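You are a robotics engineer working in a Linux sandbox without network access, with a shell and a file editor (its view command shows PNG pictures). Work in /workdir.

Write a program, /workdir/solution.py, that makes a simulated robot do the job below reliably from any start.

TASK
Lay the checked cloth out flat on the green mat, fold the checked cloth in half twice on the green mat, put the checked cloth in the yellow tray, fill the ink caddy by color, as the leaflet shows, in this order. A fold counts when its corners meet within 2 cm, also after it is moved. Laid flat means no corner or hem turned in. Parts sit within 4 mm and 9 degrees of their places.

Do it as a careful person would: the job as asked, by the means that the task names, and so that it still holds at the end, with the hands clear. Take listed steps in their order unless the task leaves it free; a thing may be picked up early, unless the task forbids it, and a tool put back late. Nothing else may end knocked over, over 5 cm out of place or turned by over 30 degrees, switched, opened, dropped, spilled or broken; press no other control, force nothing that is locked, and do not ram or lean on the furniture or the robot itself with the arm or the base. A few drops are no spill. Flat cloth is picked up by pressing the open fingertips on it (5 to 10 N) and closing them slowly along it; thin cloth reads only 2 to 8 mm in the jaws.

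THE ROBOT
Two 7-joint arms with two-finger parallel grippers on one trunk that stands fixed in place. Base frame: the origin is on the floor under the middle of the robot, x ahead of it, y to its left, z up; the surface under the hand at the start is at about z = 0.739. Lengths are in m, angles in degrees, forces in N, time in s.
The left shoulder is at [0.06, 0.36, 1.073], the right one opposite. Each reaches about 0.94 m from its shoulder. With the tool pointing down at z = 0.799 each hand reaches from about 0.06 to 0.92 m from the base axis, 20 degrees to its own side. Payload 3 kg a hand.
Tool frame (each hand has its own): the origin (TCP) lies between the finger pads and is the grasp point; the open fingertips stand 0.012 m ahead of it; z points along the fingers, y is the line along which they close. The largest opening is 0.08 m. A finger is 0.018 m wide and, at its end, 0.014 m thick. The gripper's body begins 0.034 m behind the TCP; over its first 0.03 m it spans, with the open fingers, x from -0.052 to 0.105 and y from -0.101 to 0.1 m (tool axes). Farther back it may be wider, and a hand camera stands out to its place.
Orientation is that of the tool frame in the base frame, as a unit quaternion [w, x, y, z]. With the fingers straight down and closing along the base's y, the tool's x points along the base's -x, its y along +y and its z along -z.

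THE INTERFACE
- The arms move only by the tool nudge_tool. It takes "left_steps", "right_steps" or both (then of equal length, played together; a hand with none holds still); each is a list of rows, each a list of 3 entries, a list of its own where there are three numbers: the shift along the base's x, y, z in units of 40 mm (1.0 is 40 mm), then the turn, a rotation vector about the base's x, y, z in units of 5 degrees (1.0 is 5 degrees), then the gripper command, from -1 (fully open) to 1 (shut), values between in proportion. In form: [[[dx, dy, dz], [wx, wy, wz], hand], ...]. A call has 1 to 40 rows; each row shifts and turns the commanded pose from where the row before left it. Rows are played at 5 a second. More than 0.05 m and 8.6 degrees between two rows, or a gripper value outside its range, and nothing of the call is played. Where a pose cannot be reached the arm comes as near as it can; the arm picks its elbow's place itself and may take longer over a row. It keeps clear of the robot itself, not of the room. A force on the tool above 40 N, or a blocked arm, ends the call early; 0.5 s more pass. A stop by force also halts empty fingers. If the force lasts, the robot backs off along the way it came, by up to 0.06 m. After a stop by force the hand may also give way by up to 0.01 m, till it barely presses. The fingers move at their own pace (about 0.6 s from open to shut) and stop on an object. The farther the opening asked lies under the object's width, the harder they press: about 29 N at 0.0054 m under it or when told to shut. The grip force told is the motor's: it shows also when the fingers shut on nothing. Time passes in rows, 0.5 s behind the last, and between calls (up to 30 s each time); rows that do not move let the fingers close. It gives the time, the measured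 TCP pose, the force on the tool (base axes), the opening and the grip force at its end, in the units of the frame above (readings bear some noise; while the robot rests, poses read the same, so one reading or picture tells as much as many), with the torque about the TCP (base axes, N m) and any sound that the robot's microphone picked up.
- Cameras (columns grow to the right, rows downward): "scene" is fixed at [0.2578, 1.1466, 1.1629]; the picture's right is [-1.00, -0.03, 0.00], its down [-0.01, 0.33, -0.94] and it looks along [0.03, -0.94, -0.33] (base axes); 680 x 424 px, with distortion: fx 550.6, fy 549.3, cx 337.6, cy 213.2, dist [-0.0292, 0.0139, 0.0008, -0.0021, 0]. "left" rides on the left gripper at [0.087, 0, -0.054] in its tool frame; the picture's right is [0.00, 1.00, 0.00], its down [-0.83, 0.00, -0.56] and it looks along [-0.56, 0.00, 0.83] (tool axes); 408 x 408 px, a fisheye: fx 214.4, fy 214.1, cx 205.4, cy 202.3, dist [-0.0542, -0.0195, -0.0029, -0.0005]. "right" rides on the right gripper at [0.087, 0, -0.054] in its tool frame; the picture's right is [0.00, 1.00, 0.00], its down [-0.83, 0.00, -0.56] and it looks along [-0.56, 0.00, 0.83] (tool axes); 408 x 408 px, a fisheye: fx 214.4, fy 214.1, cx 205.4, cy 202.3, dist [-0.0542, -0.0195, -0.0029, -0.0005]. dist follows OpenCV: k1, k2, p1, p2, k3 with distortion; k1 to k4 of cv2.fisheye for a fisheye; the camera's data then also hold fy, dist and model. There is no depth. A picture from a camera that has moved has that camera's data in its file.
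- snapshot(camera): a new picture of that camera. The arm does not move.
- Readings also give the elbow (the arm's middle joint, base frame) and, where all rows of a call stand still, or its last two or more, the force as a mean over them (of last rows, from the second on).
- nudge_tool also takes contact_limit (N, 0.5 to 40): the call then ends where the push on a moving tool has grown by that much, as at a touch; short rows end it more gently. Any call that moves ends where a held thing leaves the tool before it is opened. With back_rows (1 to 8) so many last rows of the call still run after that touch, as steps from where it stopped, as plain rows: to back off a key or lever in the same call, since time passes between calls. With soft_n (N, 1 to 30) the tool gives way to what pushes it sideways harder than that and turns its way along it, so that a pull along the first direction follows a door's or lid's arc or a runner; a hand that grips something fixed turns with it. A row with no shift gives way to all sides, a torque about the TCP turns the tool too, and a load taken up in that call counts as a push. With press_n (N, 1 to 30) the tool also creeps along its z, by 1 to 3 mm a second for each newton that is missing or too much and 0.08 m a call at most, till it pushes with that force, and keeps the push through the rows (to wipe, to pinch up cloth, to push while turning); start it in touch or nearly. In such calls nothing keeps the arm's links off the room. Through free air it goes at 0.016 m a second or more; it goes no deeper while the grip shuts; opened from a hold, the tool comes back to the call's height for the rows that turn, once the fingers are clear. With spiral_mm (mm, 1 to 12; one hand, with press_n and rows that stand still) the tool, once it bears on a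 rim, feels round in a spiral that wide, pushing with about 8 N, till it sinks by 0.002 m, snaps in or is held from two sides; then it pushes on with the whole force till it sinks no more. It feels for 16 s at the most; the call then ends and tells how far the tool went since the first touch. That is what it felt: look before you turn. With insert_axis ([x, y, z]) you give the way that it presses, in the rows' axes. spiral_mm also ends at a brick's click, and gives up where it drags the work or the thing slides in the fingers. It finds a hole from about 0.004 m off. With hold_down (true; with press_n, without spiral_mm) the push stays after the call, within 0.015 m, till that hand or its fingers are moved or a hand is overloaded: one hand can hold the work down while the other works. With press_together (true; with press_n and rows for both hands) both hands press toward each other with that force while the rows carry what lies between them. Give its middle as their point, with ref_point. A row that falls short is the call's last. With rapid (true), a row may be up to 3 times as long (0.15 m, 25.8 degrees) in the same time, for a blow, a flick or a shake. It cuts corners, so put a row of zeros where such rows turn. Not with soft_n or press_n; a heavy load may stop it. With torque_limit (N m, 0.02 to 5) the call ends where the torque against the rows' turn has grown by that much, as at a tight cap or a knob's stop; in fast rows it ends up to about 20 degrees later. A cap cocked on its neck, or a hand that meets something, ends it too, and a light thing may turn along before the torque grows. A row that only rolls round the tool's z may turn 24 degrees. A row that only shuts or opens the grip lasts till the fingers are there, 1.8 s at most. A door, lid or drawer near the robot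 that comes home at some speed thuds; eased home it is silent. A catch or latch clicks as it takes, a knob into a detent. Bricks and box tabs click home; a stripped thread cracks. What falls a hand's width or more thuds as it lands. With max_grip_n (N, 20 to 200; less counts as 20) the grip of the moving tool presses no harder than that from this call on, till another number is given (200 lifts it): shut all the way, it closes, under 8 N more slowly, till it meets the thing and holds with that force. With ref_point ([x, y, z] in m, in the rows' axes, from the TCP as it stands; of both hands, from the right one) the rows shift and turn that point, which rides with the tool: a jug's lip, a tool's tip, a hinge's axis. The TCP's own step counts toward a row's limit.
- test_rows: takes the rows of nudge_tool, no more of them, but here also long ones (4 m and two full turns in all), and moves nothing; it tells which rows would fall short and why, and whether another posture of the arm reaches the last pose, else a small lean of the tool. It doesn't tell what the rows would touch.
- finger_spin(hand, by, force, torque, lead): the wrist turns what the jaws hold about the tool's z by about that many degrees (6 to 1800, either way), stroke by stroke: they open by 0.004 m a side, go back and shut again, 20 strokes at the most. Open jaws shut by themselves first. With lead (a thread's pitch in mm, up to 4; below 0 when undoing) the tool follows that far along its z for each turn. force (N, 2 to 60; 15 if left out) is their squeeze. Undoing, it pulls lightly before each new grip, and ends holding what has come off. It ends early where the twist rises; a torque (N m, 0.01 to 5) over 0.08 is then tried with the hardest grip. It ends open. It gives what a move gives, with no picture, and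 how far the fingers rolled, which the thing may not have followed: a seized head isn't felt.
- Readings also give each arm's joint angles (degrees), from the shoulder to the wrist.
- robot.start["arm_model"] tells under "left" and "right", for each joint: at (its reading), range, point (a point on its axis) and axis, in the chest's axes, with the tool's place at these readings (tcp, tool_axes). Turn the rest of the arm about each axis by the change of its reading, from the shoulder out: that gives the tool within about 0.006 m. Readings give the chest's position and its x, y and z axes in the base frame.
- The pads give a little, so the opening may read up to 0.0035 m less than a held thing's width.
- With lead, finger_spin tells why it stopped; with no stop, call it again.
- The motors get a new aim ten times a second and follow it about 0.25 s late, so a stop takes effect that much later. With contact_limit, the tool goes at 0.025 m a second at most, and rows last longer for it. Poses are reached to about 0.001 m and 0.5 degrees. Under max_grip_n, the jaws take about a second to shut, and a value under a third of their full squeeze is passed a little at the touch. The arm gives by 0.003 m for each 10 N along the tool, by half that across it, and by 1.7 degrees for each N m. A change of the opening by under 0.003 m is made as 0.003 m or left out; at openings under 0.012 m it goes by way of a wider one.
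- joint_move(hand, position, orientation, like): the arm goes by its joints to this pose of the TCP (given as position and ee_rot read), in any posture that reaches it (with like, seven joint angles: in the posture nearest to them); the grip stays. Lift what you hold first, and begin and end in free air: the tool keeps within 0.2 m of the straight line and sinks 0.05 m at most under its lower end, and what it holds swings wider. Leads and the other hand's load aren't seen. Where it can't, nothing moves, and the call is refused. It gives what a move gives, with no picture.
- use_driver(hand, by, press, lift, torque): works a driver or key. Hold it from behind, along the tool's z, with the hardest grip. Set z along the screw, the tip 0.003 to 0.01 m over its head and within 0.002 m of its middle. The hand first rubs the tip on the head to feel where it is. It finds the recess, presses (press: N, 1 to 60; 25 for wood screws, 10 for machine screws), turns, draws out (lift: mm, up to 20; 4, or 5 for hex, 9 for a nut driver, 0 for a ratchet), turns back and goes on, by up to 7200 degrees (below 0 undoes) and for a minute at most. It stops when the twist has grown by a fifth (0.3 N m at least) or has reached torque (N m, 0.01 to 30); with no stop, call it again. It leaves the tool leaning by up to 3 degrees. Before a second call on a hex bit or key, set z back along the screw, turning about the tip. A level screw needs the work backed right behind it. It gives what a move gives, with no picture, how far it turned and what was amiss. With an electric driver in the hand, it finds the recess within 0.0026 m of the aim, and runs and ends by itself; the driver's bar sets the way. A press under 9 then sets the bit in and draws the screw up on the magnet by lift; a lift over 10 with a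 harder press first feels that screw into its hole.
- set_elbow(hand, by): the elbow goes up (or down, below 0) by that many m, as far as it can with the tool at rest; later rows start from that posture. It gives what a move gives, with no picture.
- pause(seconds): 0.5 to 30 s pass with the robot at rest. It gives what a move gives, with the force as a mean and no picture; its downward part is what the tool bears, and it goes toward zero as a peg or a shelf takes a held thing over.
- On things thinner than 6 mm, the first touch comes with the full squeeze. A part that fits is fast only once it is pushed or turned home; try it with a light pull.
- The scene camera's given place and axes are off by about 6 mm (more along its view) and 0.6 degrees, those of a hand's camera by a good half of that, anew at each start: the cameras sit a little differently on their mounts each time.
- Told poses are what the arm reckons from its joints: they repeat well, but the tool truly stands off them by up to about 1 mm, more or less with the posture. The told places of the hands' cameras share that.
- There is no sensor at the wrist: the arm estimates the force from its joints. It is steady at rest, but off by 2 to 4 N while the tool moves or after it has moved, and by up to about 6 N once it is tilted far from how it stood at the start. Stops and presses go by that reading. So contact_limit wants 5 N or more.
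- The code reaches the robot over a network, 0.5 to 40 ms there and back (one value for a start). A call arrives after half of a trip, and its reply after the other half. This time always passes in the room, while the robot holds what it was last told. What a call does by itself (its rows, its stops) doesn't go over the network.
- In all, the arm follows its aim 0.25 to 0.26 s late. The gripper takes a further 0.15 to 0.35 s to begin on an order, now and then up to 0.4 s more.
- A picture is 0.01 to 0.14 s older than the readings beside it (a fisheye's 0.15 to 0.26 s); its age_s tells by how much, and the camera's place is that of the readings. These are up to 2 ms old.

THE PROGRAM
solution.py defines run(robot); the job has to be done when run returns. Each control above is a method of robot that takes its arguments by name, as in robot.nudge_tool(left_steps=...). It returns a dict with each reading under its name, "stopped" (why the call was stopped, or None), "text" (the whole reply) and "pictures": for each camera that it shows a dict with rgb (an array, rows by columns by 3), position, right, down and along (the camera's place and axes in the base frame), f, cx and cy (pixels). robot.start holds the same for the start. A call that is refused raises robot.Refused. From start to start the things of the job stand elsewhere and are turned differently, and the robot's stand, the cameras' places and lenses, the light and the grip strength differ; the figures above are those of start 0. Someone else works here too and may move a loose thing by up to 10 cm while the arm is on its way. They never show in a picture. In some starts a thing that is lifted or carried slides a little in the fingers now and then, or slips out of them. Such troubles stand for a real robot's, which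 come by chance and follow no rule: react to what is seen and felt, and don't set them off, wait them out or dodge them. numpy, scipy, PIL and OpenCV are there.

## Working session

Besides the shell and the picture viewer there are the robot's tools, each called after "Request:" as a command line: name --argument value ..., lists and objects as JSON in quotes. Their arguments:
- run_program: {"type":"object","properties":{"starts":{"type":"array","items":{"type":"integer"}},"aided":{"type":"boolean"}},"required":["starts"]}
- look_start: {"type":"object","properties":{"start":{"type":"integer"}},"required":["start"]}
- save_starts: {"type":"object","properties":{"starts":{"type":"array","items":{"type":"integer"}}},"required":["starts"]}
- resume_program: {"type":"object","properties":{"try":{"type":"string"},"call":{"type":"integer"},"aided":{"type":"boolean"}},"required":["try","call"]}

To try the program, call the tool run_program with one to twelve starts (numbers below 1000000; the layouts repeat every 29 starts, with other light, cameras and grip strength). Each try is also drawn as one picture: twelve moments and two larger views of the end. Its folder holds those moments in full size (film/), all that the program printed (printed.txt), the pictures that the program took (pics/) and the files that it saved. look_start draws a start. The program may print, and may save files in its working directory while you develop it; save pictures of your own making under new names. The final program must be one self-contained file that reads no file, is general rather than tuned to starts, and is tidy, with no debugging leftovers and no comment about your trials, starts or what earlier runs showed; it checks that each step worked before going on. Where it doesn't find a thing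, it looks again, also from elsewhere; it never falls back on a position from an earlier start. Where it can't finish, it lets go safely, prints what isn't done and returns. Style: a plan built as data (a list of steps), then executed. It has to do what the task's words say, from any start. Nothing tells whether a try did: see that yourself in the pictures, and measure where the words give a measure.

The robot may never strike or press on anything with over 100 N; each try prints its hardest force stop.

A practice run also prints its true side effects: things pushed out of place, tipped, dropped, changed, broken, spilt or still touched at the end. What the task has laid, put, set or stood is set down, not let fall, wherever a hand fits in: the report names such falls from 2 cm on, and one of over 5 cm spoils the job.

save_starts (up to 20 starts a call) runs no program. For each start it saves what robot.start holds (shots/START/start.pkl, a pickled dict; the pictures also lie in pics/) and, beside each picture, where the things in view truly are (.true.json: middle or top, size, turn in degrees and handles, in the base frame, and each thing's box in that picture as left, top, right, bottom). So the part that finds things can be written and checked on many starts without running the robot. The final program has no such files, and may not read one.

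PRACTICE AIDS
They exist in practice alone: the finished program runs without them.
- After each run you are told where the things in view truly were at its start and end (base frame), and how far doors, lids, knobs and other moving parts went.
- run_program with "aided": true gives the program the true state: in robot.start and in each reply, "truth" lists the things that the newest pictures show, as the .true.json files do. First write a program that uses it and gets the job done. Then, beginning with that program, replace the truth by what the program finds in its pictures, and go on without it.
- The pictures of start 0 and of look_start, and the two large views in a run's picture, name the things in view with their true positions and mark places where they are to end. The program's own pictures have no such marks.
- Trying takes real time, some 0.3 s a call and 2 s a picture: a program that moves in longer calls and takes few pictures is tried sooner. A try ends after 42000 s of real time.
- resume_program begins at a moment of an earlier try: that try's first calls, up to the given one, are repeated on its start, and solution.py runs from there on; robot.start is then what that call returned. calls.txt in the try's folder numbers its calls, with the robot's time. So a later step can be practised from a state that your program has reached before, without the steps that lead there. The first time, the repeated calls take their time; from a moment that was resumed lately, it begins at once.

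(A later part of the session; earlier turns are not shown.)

View /workdir/v/a.png

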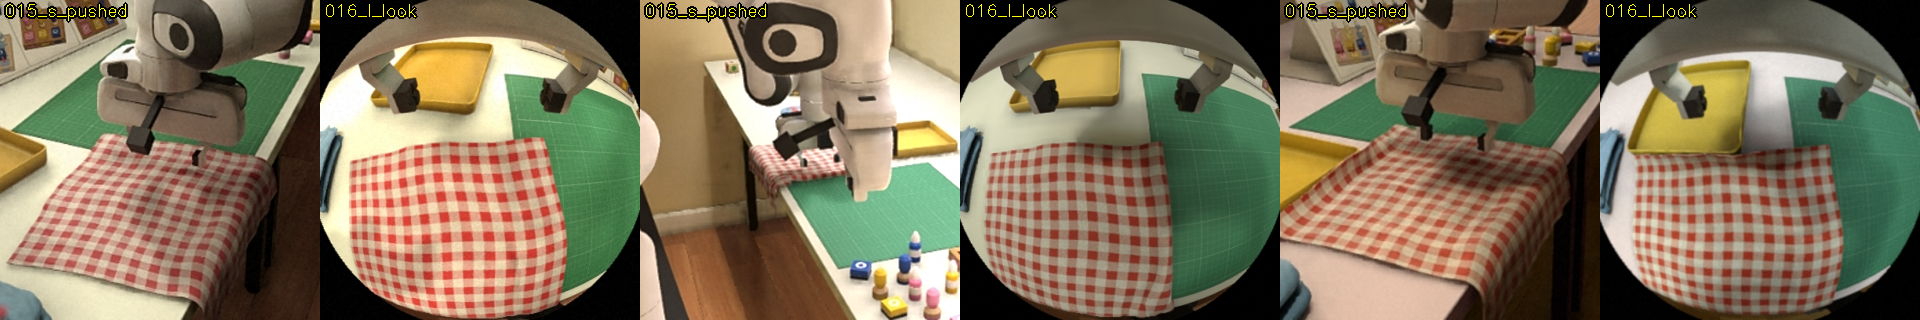

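```bash
cd /workdir && wc -l src/*.py exp/dev*.py && cat tools/build.sh && cat src/00_head.py src/10_geometry.py src/20_camera.py
```

```text
    33 src/00_head.py
   172 src/10_geometry.py
    76 src/20_camera.py
   140 src/30_arms.py
   261 src/40_table.py
   109 src/50_sight.py
   387 src/60_cloth.py
   305 src/70_parts.py
   409 src/80_caddy.py
    56 src/90_plan.py
   109 exp/dev.py
    40 exp/devc.py
     4 exp/devh.py
    24 exp/devp.py
    12 exp/devs.py
  2137 total
#!/bin/bash
# build.sh [extra files appended]
cd /workdir; cat src/*.py "$@" > solution.py; cat src/*.py > tools/sol.py
if [ $# -gt 0 ]; then echo 'run = quiet(run)' >> solution.py; fi
python3 -m py_compile solution.py
"""Lay out, fold twice and stow the checked cloth, then fill the ink caddy by colour.

Lengths are in metres and angles in degrees, in the robot's base frame.
"""
from collections.abc import Callable
from dataclasses import dataclass
from functools import cache
from itertools import product

import cv2
import numpy as np
from scipy import ndimage
from scipy.optimize import least_squares, minimize
from scipy.spatial import cKDTree
from scipy.spatial.transform import Rotation

HANDS = ("left", "right")
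OTHER = {"left": "right", "right": "left"}
SIDE = {"left": 1.0, "right": -1.0}
UP = np.array([0.0, 0.0, 1.0])
ROUGH_TABLE_Z = 0.739
FULL_OPENING = 0.08
FINGERTIP = 0.013
FINGER_WIDTH = 0.018
FINGER_THICKNESS = 0.014
CAMERA = np.array([0.087, 0.0, -0.054])
BODY_CORNERS = np.array(list(product((-0.052, 0.105), (-0.101, 0.101), (-0.034, -0.1))))


class Trouble(Exception):
    """Something did not go as it should."""


# ---------------------------------------------------------------- geometry

def unit(v):
    v = np.asarray(v, float)
    return v / max(np.linalg.norm(v), 1e-12)


def heading(angle):
    return np.array([np.cos(np.radians(angle)), np.sin(np.radians(angle))])


def angle_of(v):
    return float(np.degrees(np.arctan2(v[1], v[0])))


def wrap(angle, period=360.0):
    return (angle + period / 2) % period - period / 2


def left_of(v):
    return np.array([-v[1], v[0]])


def at(xy, z):
    """Points of the plan view, lifted to the height z."""
    xy = np.asarray(xy, float)[..., :2]
    return np.concatenate([xy, np.broadcast_to(np.asarray(z, float)[..., None], xy[..., :1].shape)], -1)


def turn(axis, angle):
    return Rotation.from_rotvec(unit(axis) * np.radians(angle))


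def facing(yaw, lean=0.0):
    """Fingers down with the camera behind them, seen along yaw; lean swings the fingertips ahead."""
    return turn(UP, yaw) * turn([0, 1, 0], 180.0 - lean)


@dataclass
class Pose:
    p: np.ndarray
    r: Rotation

    def shifted(self, shift):
        return Pose(self.p + shift, self.r)

    def raised(self, height):
        return self.shifted(UP * height)

    def turned(self, swing, pivot):
        return Pose(pivot + swing.apply(self.p - pivot), swing * self.r)

    def towards(self, other, share):
        swing = (other.r * self.r.inv()).as_rotvec()
        return Pose(self.p + (other.p - self.p) * share, Rotation.from_rotvec(swing * share) * self.r)

    def gap(self, other):
        """Distance and angle to another pose."""
        return np.linalg.norm(other.p - self.p), np.degrees((other.r * self.r.inv()).magnitude())

    @property
    def yaw(self):
        return wrap(angle_of(self.r.apply([0, 1, 0])) - 90.0)

    @property
    def tip(self):
        return self.p + self.r.apply(UP) * FINGERTIP


def on_tips(xy, z, r):
    """The pose that has the fingertips over xy and their lowest edge at the height z."""
    edge = FINGER_WIDTH / 2 * abs(r.apply([1, 0, 0])[2])
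    return Pose(at(xy, z + edge) - r.apply(UP) * FINGERTIP, r)


@dataclass
class Rect:
    """A rectangle in the plan view; size[0] lies along yaw."""
    centre: np.ndarray
    size: np.ndarray
    yaw: float

    @property
    def axes(self):
        return np.array([heading(self.yaw), heading(self.yaw + 90)])

    def world(self, local):
        return self.centre + np.asarray(local, float) @ self.axes

    def local(self, xy):
        return (np.asarray(xy, float)[..., :2] - self.centre) @ self.axes.T

    def shifted(self, local):
        return Rect(self.world(local), self.size, self.yaw)

    def corners(self):
        return self.world(np.array([[1, 1], [-1, 1], [-1, -1], [1, -1]]) * self.size / 2)

    def inset(self, xy):
        """How far points lie inside the rectangle; below 0 for those outside."""
        return (self.size / 2 - np.abs(self.local(xy))).min(-1)

    def seen_along(self, yaw):
        """The same rectangle, described by the side that runs most nearly along yaw."""
        quarters = round(wrap(yaw - self.yaw) / 90)
        return Rect(self.centre, self.size[::-1] if quarters % 2 else self.size, wrap(self.yaw + 90 * quarters))

    @staticmethod
    def around(points):
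        centre, size, yaw = cv2.minAreaRect(np.asarray(points, np.float32) * 1000)
        return Rect(np.array(centre) / 1000, np.array(size) / 1000, yaw)

    @staticmethod
    def along(outline):
        """The rectangle whose sides follow an outline best."""
        box = Rect.around(outline)

        def varied(v):
            return Rect(box.centre + v[:2] / 1000, box.size + v[2:4] / 1000, box.yaw + v[4])

        return varied(least_squares(lambda v: varied(v).inset(outline) * 1000, np.zeros(5), loss="soft_l1").x)


class Grid:
    """A raster over a rectangle of the plan view."""

    def __init__(self, rect, cell):
        self.rect, self.cell = rect, cell
        self.shape = tuple(np.round(rect.size / cell).astype(int))
        self.xy = self.world(np.stack(np.indices(self.shape), -1))

    def world(self, index):
        return self.rect.world((np.asarray(index) - (np.array(self.shape) - 1) / 2) * self.cell)

    def index(self, xy):
        return self.rect.local(xy) / self.cell + (np.array(self.shape) - 1) / 2

    def read(self, raster, xy):
        """The raster's values at points; 0 outside it."""
        index = self.index(xy)
        values = ndimage.map_coordinates(raster.astype(np.float32), index.reshape(-1, 2).T, order=1)
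        return values.reshape(index.shape[:-1])

    def disc(self, radius):
        across = 2 * max(1, round(radius / self.cell)) + 1
        return cv2.getStructuringElement(cv2.MORPH_ELLIPSE, (across, across))

    def grown(self, mask, radius):
        """The mask widened by radius, or narrowed where that is below 0."""
        operation = cv2.dilate if radius > 0 else cv2.erode
        return operation(mask.astype(np.uint8), self.disc(abs(radius)), borderValue=0) > 0

    def closed(self, mask, radius):
        return self.grown(self.grown(mask, radius), -radius)

    def opened(self, mask, radius):
        return self.grown(self.grown(mask, -radius), radius)

    def area(self, mask):
        return mask.sum() * self.cell ** 2

    def patches(self, mask, least_area):
        """The connected parts of a mask, the largest first."""
        labels, _ = ndimage.label(mask)
        sizes = np.bincount(labels.ravel())[1:] * self.cell ** 2
        return [labels == k + 1 for k in np.argsort(-sizes) if sizes[k] >= least_area]

    def outline(self, mask):
        contours, _ = cv2.findContours(mask.astype(np.uint8), cv2.RETR_EXTERNAL, cv2.CHAIN_APPROX_NONE)
        return self.world(max(contours, key=len)[:, 0, ::-1])


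# ---------------------------------------------------------------- cameras

MOUNT_SPREAD = np.array([0.003] * 3 + [0.005] * 3)


class Picture:
    """A hand camera's picture. The mount corrects the camera's told place: a shift and a turn in its own axes."""
    WIDEST_RAY = 1.03
    BODY_SLOPE = 0.34
    FINGER_BOXES = ((0.011, -0.002, 0.017, -0.011, 0.015), (0.014, 0.001, 0.030, -0.040, -0.008))

    def __init__(self, data, tool, opening, mount):
        self.data, self.tool, self.opening = data, tool, opening
        self.rgb = np.asarray(data["rgb"], np.float32)
        self.focal = np.array([data["f"], data["fy"]])
        self.middle = np.array([data["cx"], data["cy"]])
        self.angles = np.linspace(0, 1.3, 400)
        self.radii = self.angles * np.polyval([*data["dist"][::-1], 1.0], self.angles ** 2)
        self.remount(mount)
        self.clear = self.unhidden_pixels()

    def remount(self, mount):
        told = Rotation.from_matrix(np.array([self.data[k] for k in ("right", "down", "along")]).T)
        self.eye = np.asarray(self.data["position"]) + told.apply(mount[:3])
        self.axes = (told * Rotation.from_rotvec(mount[3:])).as_matrix()

    def pixels(self, points):
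        seen = (np.asarray(points) - self.eye) @ self.axes
        off_axis = np.maximum(np.hypot(seen[..., 0], seen[..., 1]), 1e-9)
        radius = np.interp(np.arctan2(off_axis, seen[..., 2]), self.angles, self.radii, right=3.0)
        return self.middle + self.focal * seen[..., :2] * (radius / off_axis)[..., None]

    def rays(self, pixels):
        spread = (np.asarray(pixels, float) - self.middle) / self.focal
        radius = np.maximum(np.linalg.norm(spread, axis=-1, keepdims=True), 1e-9)
        angle = np.interp(radius, self.radii, self.angles)
        return np.concatenate([spread / radius * np.sin(angle), np.cos(angle)], -1) @ self.axes.T

    def on_level(self, pixels, z):
        rays = self.rays(pixels)
        return self.eye + rays * ((z - self.eye[2]) / np.minimum(rays[..., 2:], -1e-3))

    def unhidden_pixels(self):
        """The pixels inside the lens's circle that neither the fingers nor the gripper's body cover."""
        clear = np.zeros(self.rgb.shape[:2], np.uint8)
        radius = self.focal[0] * np.interp(self.WIDEST_RAY, self.angles, self.radii)
        cv2.circle(clear, tuple(np.round(self.middle).astype(int).tolist()), int(radius), 1, -1)
        for side, (half, inner, outer, back, front) in product((1, -1), self.FINGER_BOXES):
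            box = np.array(list(product((-half, half), (inner, outer), (back, front))))
            box[:, 1] = side * (box[:, 1] + self.opening / 2)
            corners = self.pixels(self.tool.p + self.tool.r.apply(box))
            cv2.fillConvexPoly(clear, cv2.convexHull(np.round(corners).astype(np.int32)), 0)
        rays = self.rays(np.stack(np.indices(clear.shape)[::-1], -1)) @ self.tool.r.as_matrix()
        clear[rays[..., 2] < -self.BODY_SLOPE * rays[..., 0]] = 0
        return clear

    def colours(self, points):
        """The colours seen at a 2-D array of points, and which of the points are in view."""
        pixels = self.pixels(points).astype(np.float32)
        return (cv2.remap(self.rgb, pixels, None, cv2.INTER_LINEAR, borderMode=cv2.BORDER_REPLICATE),
                cv2.remap(self.clear, pixels, None, cv2.INTER_NEAREST) > 0)


def plan_view(pictures, grid, z):
    """The level z as seen from above, each spot taken from the camera nearest to it."""
    rgb = np.zeros(grid.shape + (3,), np.float32)
    best = np.full(grid.shape, np.inf)
    points = at(grid.xy, z)
    for picture in pictures:
        colours, seen = picture.colours(points)
        distance = np.where(seen, np.linalg.norm(points - picture.eye, axis=-1), np.inf)
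        rgb[distance < best] = colours[distance < best]
        best = np.minimum(best, distance)
    return rgb, np.isfinite(best)
```

```bash
cd /workdir && cat src/30_arms.py src/40_table.py
```

```text
# ---------------------------------------------------------------- arms

class Arms:
    """Moves the two hands by absolute poses and openings, and takes their cameras' pictures."""
    ROW_TIME = 0.2
    WRIST_BACK, WRIST_ASIDE = 0.207, 0.088
    STRETCH_RANGE = (0.235, 0.712)

    def __init__(self, robot):
        self.robot = robot
        self.state = robot.start
        chest = np.array(robot.start["chest position"])
        self.shoulder = {h: chest + [0.06, 0.36 * SIDE[h], 0.0] for h in HANDS}
        self.asked_opening = {h: FULL_OPENING for h in HANDS}
        self.mount = {h: np.zeros(6) for h in HANDS}

    def pose(self, hand):
        w, x, y, z = self.state[hand + "_ee_rot"]
        return Pose(np.array(self.state[hand + "_position"]), Rotation.from_quat([x, y, z, w]))

    def opening(self, hand):
        return self.state[hand + "_opening"]

    def picture(self, hand):
        data = self.robot.snapshot(camera=hand)["pictures"][hand]
        return Picture(data, self.pose(hand), self.opening(hand), self.mount[hand])

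    def bearing(self, hand, xy):
        return angle_of(np.asarray(xy)[:2] - self.shoulder[hand][:2])

    def twist(self, hand, pose):
        """How far the wrist is rolled from the middle of its range."""
        return wrap(pose.yaw - self.bearing(hand, pose.p) + 45 * SIDE[hand])

    def reserve(self, hand, *poses):
        """How much reach is left at the worst of the poses; below 0 where one is out of reach."""
        least = np.inf
        for pose in poses:
            x, y, z = pose.r.inv().apply(self.shoulder[hand] - pose.p)
            stretch = np.hypot(np.hypot(x, y) - self.WRIST_ASIDE, z + self.WRIST_BACK)
            least = min(least, stretch - self.STRETCH_RANGE[0], self.STRETCH_RANGE[1] - stretch,
                        (152 - abs(self.twist(hand, pose))) * 0.004)
        return least

    def within_reach(self, hand, pose, reserve=0.02):
        """The pose, shifted along the line from the shoulder as little as it takes to reach it."""
        outward = at(heading(self.bearing(hand, pose.p)), 0)
        options = (pose.shifted(outward * shift) for shift in sorted(np.arange(-100, 60) * 0.005, key=abs))
        return next((option for option in options if self.reserve(hand, option) >= reserve), pose)

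    @staticmethod
    def row(last, pose, opening):
        return [((pose.p - last.p) / 0.04).tolist(), ((pose.r * last.r.inv()).as_rotvec(degrees=True) / 5).tolist(),
                float(np.clip(1 - 2 * opening / FULL_OPENING, -1, 1))]

    def can_reach(self, hand, poses):
        """Whether the robot says that the hand gets through all the poses."""
        rows = [self.row(last, pose, self.asked_opening[hand]) for last, pose in zip([self.pose(hand)] + poses, poses)]
        return "fall short" not in self.robot.test_rows(**{hand + "_steps": rows})["text"]

    def play(self, tracks, **options):
        """Plays a list of (pose, opening) for each hand, a row for each entry. Tells why it stopped, if it did."""
        rows = {}
        for hand, track in tracks.items():
            before = [self.pose(hand)] + [pose for pose, _ in track]
            rows[hand] = [self.row(last, *entry) for last, entry in zip(before, track)]
            self.asked_opening[hand] = track[-1][1]
        for first in range(0, max(map(len, rows.values())), 40):
            steps = {hand + "_steps": rows[hand][first:first + 40] for hand in rows}
            self.state = self.robot.nudge_tool(**steps, **options)
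            if self.state["stopped"]:
                break
        return self.state["stopped"]

    def between(self, hand, start, goal, share):
        """A pose on the way to the goal, with the wrist rolling the way round that its range allows."""
        roll = (self.twist(hand, goal) - self.twist(hand, start)
                + wrap(self.bearing(hand, goal.p) - self.bearing(hand, start.p)))
        if abs(wrap(goal.yaw - start.yaw)) < 20:
            roll = wrap(goal.yaw - start.yaw)
        pose = start.towards(Pose(goal.p, turn(UP, -roll) * goal.r), share)
        return Pose(pose.p, turn(UP, roll * share) * pose.r)

    def glide(self, goals, speed=0.2, opening=None, **options):
        """One straight move of each given hand, easing off at the end. Tells why it stopped, if it did."""
        starts = {hand: self.pose(hand) for hand in goals}
        rows = 1.0
        for hand, goal in goals.items():
            distance, angle = starts[hand].gap(self.between(hand, starts[hand], goal, 0.1))
            rows = max(rows, 10 * distance / (speed * self.ROW_TIME), 10 * angle / 7.5)
        pace = np.ones(int(np.ceil(rows)))
        if speed > 0.06 and rows > 1:
            pace = np.r_[0.5, pace[1:], 0.45, 0.15]
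        shares = np.cumsum(pace) / pace.sum()
        return self.play({hand: [(self.between(hand, starts[hand], goal, share),
                                  self.asked_opening[hand] if opening is None else opening) for share in shares]
                          for hand, goal in goals.items()}, **options)

    def move(self, goals, speed=0.2, opening=None, within=0.004):
        """Brings each given hand to its goal, or raises Trouble."""
        for _ in range(3):
            stopped = self.glide(goals, speed, opening)
            gaps = np.array([self.pose(hand).gap(goal) for hand, goal in goals.items()]).max(0)
            if gaps[0] <= within and gaps[1] <= 0.5 + 400 * within:
                return
            if stopped and "force" in stopped:
                raise Trouble("a hand met something on its way")
        if gaps[0] > within + 0.006 or gaps[1] > 5:
            raise Trouble("a hand cannot reach its goal")

    def lift(self, hands, height, speed=0.15):
        self.move({hand: self.pose(hand).raised(height) for hand in hands}, speed, within=0.01)

    def set_opening(self, hands, opening, **options):
        return self.play({hand: [(self.pose(hand), opening)] for hand in hands}, **options)

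    def swing_elbow_out(self, hand):
        """Close to the shoulder, the arm presses steadily only with its elbow low."""
        above = self.state[hand + "_elbow"][2] - self.shoulder[hand][2]
        if np.linalg.norm((self.pose(hand).p - self.shoulder[hand])[:2]) < 0.42 and above > 0.18:
            self.state = self.robot.set_elbow(hand=hand, by=0.16 - above)

    def is_wound_up(self, hand, way):
        """Whether a joint would come near the end of its range on the way."""
        start, angles = self.pose(hand), self.state[hand + "_joint angles"]
        if abs(angles[0] + wrap(self.bearing(hand, way[-1].p) - self.bearing(hand, start.p))) > 160:
            return True
        return angles[5] < 5 and not self.can_reach(hand, [
            self.between(hand, last, pose, share) for last, pose in zip([start] + way, way) for share in (0.33, 0.67, 1.0)])

    def unwind(self, hand, pose):
        """Brings the hand to the pose by the arm's joints, with the elbow up over the shoulder."""
        self.state = self.robot.joint_move(hand=hand, position=pose.p.tolist(), like=[0, 0, 0, 130, 0, 55, 0],
                                           orientation=np.roll(pose.r.as_quat(), 1).tolist())

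    def touch_down(self, hand, goal, force=5.0, speed=0.015):
        """Goes slowly towards the goal until the hand meets something; tells whether it did."""
        return bool(self.glide({hand: goal}, speed, contact_limit=force))


# ---------------------------------------------------------------- colours

def greenness(rgb):
    red, green, blue = np.moveaxis(rgb, -1, 0)
    return np.where(green > 0.95 * blue, (green - red) / (green + red + 12), 0.0)


def redness(rgb):
    red, green, blue = np.moveaxis(rgb, -1, 0)
    return (red - green - np.maximum(green - blue, 0)) / (red + green + 12)


def yellowness(rgb):
    red, green, blue = np.moveaxis(rgb, -1, 0)
    return (np.minimum(red, green) - blue - 0.5 * np.abs(red - green)) / (green + blue + 12)


def blueness(rgb):
    red, green, blue = np.moveaxis(rgb, -1, 0)
    return np.where(blue > green, (blue - red) / (blue + red + 12), 0.0)


def without_cast(rgb, bare_table):
    """The colours rescaled so that the bare table, which covers much of the given mask, is grey."""
    samples = rgb[bare_table]
    if len(samples) < 30:
        return rgb
    paleness = samples.min(1)
    pale = samples[paleness >= np.percentile(paleness, 60)]
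    unclipped = pale[pale.max(1) < 250]
    white = np.median(unclipped if len(unclipped) > 0.2 * len(pale) else pale, 0) + 1
    return rgb * (white.mean() / white)


# ---------------------------------------------------------------- table and mat

MAT_SIZE = np.array([0.37, 0.41])
MAT_THICKNESS = 0.002
LEAFLET_SLOPE = 1.7


def rough_mat(pictures):
    """The mat's place from its green, or None where too little of it shows."""
    grid = Grid(Rect(np.array([0.62, 0.0]), np.array([1.0, 2.0]), 0.0), 0.005)
    green, other = np.zeros(grid.shape, bool), np.zeros(grid.shape, bool)
    for picture in pictures:
        rgb, seen = picture.colours(at(grid.xy, ROUGH_TABLE_Z))
        green |= seen & (greenness(rgb) > 0.15)
        other |= seen & ~grid.closed(redness(rgb) > 0.2, 0.02)
    patches = grid.patches(grid.opened(green, 0.01), 0.4 * MAT_SIZE.prod())
    if not patches:
        return None
    votes = cv2.GaussianBlur(np.where(patches[0], 1.0, -1.0 * other), (0, 0), 1.0)
    spots = Grid(Rect(np.zeros(2), MAT_SIZE, 0.0), 0.005).xy
    box = Rect.around(grid.xy[patches[0]]).seen_along(0)

    def placed(v):
        return Rect(box.centre + v[:2] / 100, MAT_SIZE, box.yaw + v[2])

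    return placed(minimize(lambda v: -grid.read(votes, placed(v).world(spots)).mean(), np.zeros(3),
                           method="Nelder-Mead", options={"initial_simplex": np.vstack([np.zeros(3), np.eye(3)])}).x)


def mat_edge_pixels(picture):
    """Where the mat's green meets the bare table, to a fraction of a pixel."""
    rgb = cv2.GaussianBlur(picture.rgb, (0, 0), 0.8)
    green = ndimage.binary_opening(greenness(rgb) > 0.13, iterations=2)
    spoilt = ndimage.binary_dilation((redness(rgb) > 0.2) | (picture.clear == 0), iterations=7)
    rim = np.argwhere(green & ~ndimage.binary_erosion(green) & ~spoilt)
    outward = -np.stack(np.gradient(ndimage.gaussian_filter(green * 1.0, 2.5)), -1)[tuple(rim.T)]
    outward /= np.maximum(np.linalg.norm(outward, axis=1, keepdims=True), 1e-9)
    steps = np.linspace(-3.5, 4.5, 17)
    profile = ndimage.map_coordinates(rgb[..., 0], (rim + steps[:, None, None] * outward).T, order=1)
    dark, light = profile[:, :1], profile[:, -1:]
    rise = np.clip((profile - dark) / np.maximum(light - dark, 1), 0, 1)
    edge = rim + outward * (steps[-1] + 0.25 - 0.5 * rise.sum(1, keepdims=True))
    return edge[light[:, 0] > 1.8 * dark[:, 0], ::-1]


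class Table:
    """Knows where the mat lies and how high, and brings the hands and their cameras about over it."""

    def __init__(self, arms):
        self.arms = arms
        self.mat = self.edge = None
        self.mat_z = ROUGH_TABLE_Z + MAT_THICKNESS

    @property
    def z(self):
        return self.mat_z - MAT_THICKNESS

    def shortfall(self, hand, spots, r):
        """How much reach the hand lacks to work at all the spots with this orientation."""
        poses = [on_tips(xy, self.mat_z + height, r) for xy in spots for height in (0.0, 0.1)]
        return max(0.018 - self.arms.reserve(hand, *poses), 0.0)

    def leaning(self, hand, spots, yaw, lean=0.0):
        """The orientation along yaw, as near to the given lean as lets the hand work at all the spots."""
        leans = sorted(range(-40, 23, 2), key=lambda other: abs(other - lean))
        return min((facing(yaw, other) for other in leans), key=lambda r: self.shortfall(hand, spots, r))

    def stance(self, spots, yaws, hands=HANDS):
        """The hand that suits work at the spots best, and its orientation at each: along one of the yaws or against it."""
        def strain(option):
            hand, rs = option
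            twist = max(abs(self.arms.twist(hand, on_tips(xy, self.z, r))) for xy, r in zip(spots, rs))
            distance = np.linalg.norm(np.mean(spots, 0) - self.arms.shoulder[hand][:2])
            return (max(200 * self.shortfall(hand, [xy], r) + 8 * (1 + r.apply(UP)[2]) for xy, r in zip(spots, rs))
                    + (twist / 150) ** 2 + abs(distance - 0.5))

        return min(((hand, [self.leaning(hand, [xy], yaw + flip) for xy in spots])
                    for hand, yaw, flip in product(hands, yaws, (0, 180))), key=strain)

    def rest_pose(self, hand, clear_of):
        """A place for an idle hand, up and well to its own side of the given point."""
        aside = np.clip(SIDE[hand] * clear_of[1] + 0.42, 0.30, 0.85)
        xy = np.array([0.38, SIDE[hand] * aside])
        return Pose(at(xy, self.z + 0.27), facing(self.arms.bearing(hand, xy)))

    def make_room(self, hand, xy):
        """Takes the other hand out of the way of work at xy."""
        other = OTHER[hand]
        now, rest = self.arms.pose(other), self.rest_pose(other, xy)
        if SIDE[other] * (rest.p[1] - now.p[1]) > 0.07:
            self.travel({other: rest})

    def withdraw(self):
        self.travel({hand: self.rest_pose(hand, self.mat.centre) for hand in HANDS}, FULL_OPENING, clearance=0.15)

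    def hands_clear(self):
        return all(self.arms.pose(hand).p[2] > self.z + 0.15 for hand in HANDS)

    def travel(self, goals, opening=None, clearance=0.11, speed=0.24):
        """Takes hands to their goals, keeping that high over the table on the way."""
        def lifted(pose):
            return pose.raised(max(0.0, self.z + clearance - pose.p[2]))

        arms = self.arms
        if any(arms.pose(hand).p[2] < self.z + clearance - 0.01 for hand in goals):
            arms.move({hand: lifted(arms.pose(hand)) for hand in goals}, speed, within=0.01)
        for hand, goal in goals.items():
            if arms.asked_opening[hand] and arms.is_wound_up(hand, self.way_to(hand, lifted(goal))):
                self.unwind(hand)
            for pose in self.way_to(hand, lifted(goal))[:-1]:
                arms.move({hand: pose}, speed, within=0.02)
        arms.move({hand: lifted(pose) for hand, pose in goals.items()}, speed, opening, within=0.008)
        if any(pose.p[2] < self.z + clearance for pose in goals.values()):
            arms.move(goals, min(speed, 0.15))

    def unwind(self, hand):
        ahead = Pose(at(self.arms.shoulder[hand][:2] + [0.44, 0.0], self.z + 0.3), facing(0))
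        self.make_room(hand, ahead.p)
        self.arms.glide({hand: Pose(ahead.p, self.arms.pose(hand).r)})
        self.arms.unwind(hand, ahead)

    def way_to(self, hand, goal):
        """The poses that lead to the goal. Where the straight way leaves the arm's reach, the hand turns at an easy distance."""
        arms, start = self.arms, self.arms.pose(hand)
        if arms.reserve(hand, *(arms.between(hand, start, goal, share) for share in np.linspace(0.1, 0.9, 9))) >= 0:
            return [goal]
        easy = arms.shoulder[hand][:2] + 0.55 * heading(arms.bearing(hand, (start.p + goal.p) / 2))
        return [Pose(at(easy, max(start.p[2], goal.p[2])), r) for r in (start.r, goal.r)] + [goal]

    def short_of_leaflet(self, pose):
        """The pose, drawn back as far as it takes to keep the gripper off the leaflet, which leans behind the mat."""
        corners = pose.p + pose.r.apply(BODY_CORNERS)
        x, y = self.mat.local(corners).T
        excess = (x - MAT_SIZE[0] / 2 - (corners[:, 2] - self.z) / LEAFLET_SLOPE).max() + 0.02
        return pose.shifted(at(self.mat.axes[0], 0) * -excess) if excess > 0 and y.min() < 0.19 else pose

    def look_from(self, hand, pose):
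        pose = self.arms.within_reach(hand, self.short_of_leaflet(pose))
        self.make_room(hand, pose.p)
        self.travel({hand: pose}, FULL_OPENING if self.arms.asked_opening[hand] else 0.0)
        return self.arms.picture(hand)

    def look_at(self, hand, xy, height, yaw=None, lean=-12.0):
        """A picture of the spot xy from about that height."""
        yaw = self.arms.bearing(hand, xy) if yaw is None else yaw
        eye = at(xy - heading(yaw) * 0.05 * height, self.z + height)
        poses = [Pose(eye - r.apply(CAMERA), r) for r in (facing(yaw, lean + more) for more in (0, 7, 14))]
        return self.look_from(hand, max(poses, key=lambda pose: min(self.arms.reserve(hand, pose), 0.02)))

    def nearer_hand(self, xy):
        return min(HANDS, key=lambda hand: abs(np.linalg.norm(xy - self.arms.shoulder[hand][:2]) - 0.45))

    def find_mat(self):
        arms = self.arms
        pictures = [arms.picture(hand) for hand in HANDS]
        for aside in (0.22, 0.6, None):
            self.mat = rough_mat(pictures)
            if self.mat is not None:
                return
            if aside is not None:
                self.travel({h: Pose(np.array([0.45, aside * SIDE[h], 1.15]), facing(0)) for h in HANDS})
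                pictures += [arms.picture(hand) for hand in HANDS]
        raise Trouble("the green mat is not to be seen")

    def survey(self):
        """Finds the mat, feels its height, and learns from its edges how the cameras sit on the hands."""
        self.find_mat()
        feeler = self.nearer_hand(self.mat.centre)
        views = {}
        for hand in (OTHER[feeler], feeler):
            bearing = self.arms.bearing(hand, self.mat.centre)
            views[hand] = [self.look_at(hand, self.mat.centre, height, bearing + swing * SIDE[hand], lean)
                           for height, swing, lean in ((0.24, 50, -20), (0.32, 0, -10), (0.18, -30, 5),
                                                       (0.22, -100, -15))]
        self.fit_cameras(views, height_felt=False)
        self.feel_mat(feeler, views[feeler])
        self.fit_cameras(views, height_felt=True)
        self.find_edge()

    def find_edge(self):
        """Finds how far before the mat's middle the table ends."""
        spot = self.mat.world([-MAT_SIZE[0] / 2, 0.0])
        band = Grid(Rect(spot - self.mat.axes[0] * 0.045, np.array([0.08, 0.36]), self.mat.yaw), 0.001)
        rgb, seen = plan_view([self.look_at(self.nearer_hand(spot), spot, 0.22, self.mat.yaw)], band, self.z)
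        rise = np.percentile(np.gradient(rgb.min(-1), axis=0) * seen, 65, axis=1)
        self.edge = self.mat.local(band.xy[ndimage.gaussian_filter1d(rise, 1.0).argmax(), 0])[0]

    def feel_mat(self, hand, pictures):
        grid = Grid(self.mat, 0.005)
        rgb, _ = plan_view(pictures, grid, self.mat_z)
        room = ndimage.distance_transform_edt(np.pad(grid.closed(greenness(rgb) > 0.12, 0.005), 1))[1:-1, 1:-1]
        spot = grid.world(np.unravel_index(room.argmax(), room.shape))
        pose = Pose(at(spot, self.mat_z + FINGERTIP), facing(self.arms.pose(hand).yaw))
        self.travel({hand: pose.raised(0.018)}, opening=0.02)
        if not self.arms.touch_down(hand, pose.raised(-0.02)):
            raise Trouble("the mat is not where it was seen")
        self.mat_z = self.arms.pose(hand).p[2] - FINGERTIP
        self.arms.lift([hand], 0.1)

    def fit_cameras(self, views, height_felt):
        edges = {hand: [mat_edge_pixels(picture) for picture in views[hand]] for hand in HANDS}

        def unpack(v):
            mat = Rect(self.mat.centre + v[:2] * 0.01, MAT_SIZE + v[4] * 0.001, self.mat.yaw + v[2])
            z = self.mat_z + (0.0 if height_felt else v[3] * 0.01)
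            return mat, z, dict(zip(HANDS, v[5:].reshape(2, 6) * MOUNT_SPREAD))

        def misses(v):
            mat, z, mounts = unpack(v)
            out = []
            for hand in HANDS:
                for picture, pixels in zip(views[hand], edges[hand]):
                    picture.remount(mounts[hand])
                    points = picture.on_level(pixels, z)
                    pixel_size = ((points - picture.eye) ** 2).sum(1) / (picture.eye[2] - z) / picture.focal[0]
                    out.append(mat.inset(points) / pixel_size)
            return np.concatenate(out)

        v = np.zeros(17)
        for gate, scale in ((15.0, 2.0), (2.0, 0.4)):
            near = np.abs(misses(v)) < gate
            if near.sum() < 600:
                raise Trouble("the mat's edges are not to be made out")
            v = least_squares(lambda v: np.r_[misses(v)[near], 0.3 * v], v, loss="soft_l1", f_scale=scale).x
        self.mat, self.mat_z, self.arms.mount = unpack(v)
```

```bash
cd /workdir && cat src/50_sight.py src/90_plan.py
```

```text
# ---------------------------------------------------------------- seeing the cloth and the tray

CLOTH_SIDE = 0.302
CLOTH_THICKNESS = 0.0011
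CHECK_PERIOD = CLOTH_SIDE / 12
TRAY_SIDE = 0.195
TRAY_RIM = 0.028
TRAY_FLOOR = 0.004
LAUNDRY_HEIGHT = 0.038


def table_view(table, pictures, z, cell):
    """The mat and the table to its left in the plan view, in true colours: grid, colours and what is in view."""
    mat = table.mat
    grid = Grid(Rect(mat.world([0.125, 0.22]), np.array([0.65, 0.96]), mat.yaw), cell)
    rgb, seen = plan_view(pictures, grid, z)
    return grid, without_cast(rgb, seen & (mat.inset(grid.xy) < -0.01)), seen


def tray_in(table, picture):
    """The tray's rim, fitted to those of its edges that nothing covers; None where too little of it shows."""
    grid, rgb, seen = table_view(table, [picture], table.z + TRAY_RIM, 0.002)
    patches = grid.patches(grid.opened(grid.closed(seen & (yellowness(rgb) > 0.1), 0.004), 0.004), 0.3 * TRAY_SIDE ** 2)
    if not patches:
        return None
    outline = grid.outline(patches[0])
    covered = grid.grown(~seen, 0.006) | grid.grown(grid.opened(redness(rgb) > 0.2, 0.002), 0.022)
    edges = outline[grid.read(covered, outline) < 0.5]
    box = Rect.around(outline)

    def placed(v):
        return Rect(box.centre + v[:2] / 1000, np.full(2, TRAY_SIDE), box.yaw + v[2])

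    def misses(v):
        return 1000 * np.r_[placed(v).inset(edges), np.minimum(placed(v).inset(outline), 0)]

    tray = placed(least_squares(misses, np.zeros(3), loss="soft_l1").x)
    return tray if np.sum(np.abs(tray.inset(edges)) < 0.005) * grid.cell > 1.5 * TRAY_SIDE else None


class Sight:
    """The cloth as the pictures show it in the plan view."""

    def __init__(self, table, pictures, height=0.002):
        grid, rgb, seen = table_view(table, pictures, table.mat_z + height, 0.0015)
        self.grid, self.seen, self.pictures = grid, seen, pictures
        yellow = grid.opened(seen & (yellowness(rgb) > 0.1), 0.006)
        self.laundry = grid.opened(seen & (blueness(rgb) > 0.1) & (table.mat.inset(grid.xy) < -0.005), 0.004)
        self.red = red = np.where(seen, redness(rgb), 0.0)
        checks = grid.opened(red > 0.2, 0.002)
        checked = grid.closed((red > 0.07) & grid.grown(checks, 0.012), 0.014)
        inset = table.mat.inset(grid.xy)
        mask = seen & (greenness(rgb) < 0.1) & (checked | (inset > 0.005)) & ~yellow & ~self.laundry
        patches = grid.patches(grid.opened(mask, 0.003) & grid.grown(checks, 0.03), 0.003)
        if not patches:
            raise Trouble("the cloth is not to be seen")
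        self.mask = ndimage.binary_fill_holes(patches[0])
        self.area = grid.area(self.mask)
        self.middle = grid.xy[self.mask].mean(0)
        self.outline = grid.outline(self.mask)
        self.edges = self.outline[grid.read(grid.grown(seen, -0.005), self.outline) > 0.5]
        self.rect = Rect.along(self.outline).seen_along(table.mat.yaw)

    def extent(self, frame, aside):
        """Where the cloth begins and ends along the frame's first axis, that far aside of it."""
        local = frame.local(self.outline)
        band = local[np.abs(local[:, 1] - aside) < 0.012, 0]
        if not (np.any(band < 0) and np.any(band > 0)):
            raise Trouble("the cloth does not lie as it should")
        return np.median(band[band < 0]), np.median(band[band > 0])

    def halfway(self, frame, aside):
        """The place along the frame's first axis that has as many checks before it as behind it."""
        begin, end = self.extent(frame, aside)
        band = Grid(Rect(frame.world([(begin + end) / 2, aside]), np.array([end - begin - 0.004, CHECK_PERIOD]),
                         frame.yaw), 0.001)
        stripes = self.grid.read(self.red, band.xy).mean(1)
        along = frame.local(band.xy[:, 0])[:, 0]
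        wave = (stripes - ndimage.gaussian_filter1d(stripes, 20)) * np.exp(-2j * np.pi * along / CHECK_PERIOD)
        phase = np.unwrap(np.angle(ndimage.gaussian_filter1d(wave, 14, mode="constant")))
        count = along / CHECK_PERIOD + phase / (2 * np.pi)
        stripe_edge = np.round(count[0] + count[-1] - 0.5) / 2 + 0.25
        return np.interp(stripe_edge, count, along)

    def corners(self):
        """The outline's outermost points towards the corners of its rectangle."""
        outward = np.sign(self.rect.local(self.rect.corners()))
        return self.outline[(self.rect.local(self.outline) @ outward.T).argmax(0)]

    def corner_gaps(self):
        """How far the cloth stays from each corner of its rectangle."""
        return cKDTree(self.outline).query(self.rect.corners())[0]

    def follow(self, frame, outline):
        """Where a frame has gone, judged by a part of the outline that was seen with it before."""
        local, edges = frame.local(outline), cKDTree(self.edges)

        def moved(v):
            return Rect(frame.centre + v[:2] / 1000, frame.size, frame.yaw + v[2] / 2)

        def misses(v):
            return np.r_[edges.query(moved(v).world(local))[0] * 1000, 0.1 * v]

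        v = np.zeros(3)
        for scale in (6.0, 1.5):
            v = least_squares(misses, v, loss="cauchy", f_scale=scale).x
        return moved(v)




# ---------------------------------------------------------------- the plan

@dataclass
class Step:
    """A step of the job: what it is to bring about, how it is done and checked, and how the hands let go if it fails."""
    goal: str
    act: Callable
    holds: Callable
    attempts: int
    let_go: Callable = lambda: None
    spoils_last: bool = False


def make_plan(robot):
    table = Table(Arms(robot))
    cloth, filler = Cloth(table), Filler(table)
    release = cloth.fingers.release
    return [
        Step("find the mat and the table's edge", table.survey, lambda: table.edge is not None, 3),
        Step("lay the cloth out flat on the mat", cloth.lay_flat, cloth.is_flat, 12, release),
        Step("fold the cloth in half", cloth.fold_once, cloth.is_halved, 5, release, spoils_last=True),
        Step("fold the cloth in half again", cloth.fold_again, cloth.is_quartered, 4, release, spoils_last=True),
        Step("put the cloth in the tray", cloth.stow, cloth.is_stowed, 3, release, spoils_last=True),
        Step("fill the ink caddy by colour", filler.fill, filler.is_filled, 10, filler.release),
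        Step("take the hands clear", table.withdraw, table.hands_clear, 2),
    ]


def execute(plan, troubles):
    """Does the steps in order; after a failure it goes on from the last result that still holds. Gives the steps left."""
    def attempt(action):
        try:
            return action()
        except troubles as trouble:
            print(f"Trouble: {trouble}")

    done = 0
    while done < len(plan) and plan[done].attempts:
        step = plan[done]
        step.attempts -= 1
        attempt(step.act)
        attempt(step.let_go)
        if attempt(step.holds):
            print(f"Done: {step.goal}")
            done += 1
        else:
            while plan[done].spoils_last and not attempt(plan[done - 1].holds):
                done -= 1
    return plan[done:]


def run(robot):
    for step in execute(make_plan(robot), (Trouble, robot.Refused)):
        print(f"Not done: {step.goal}")
```

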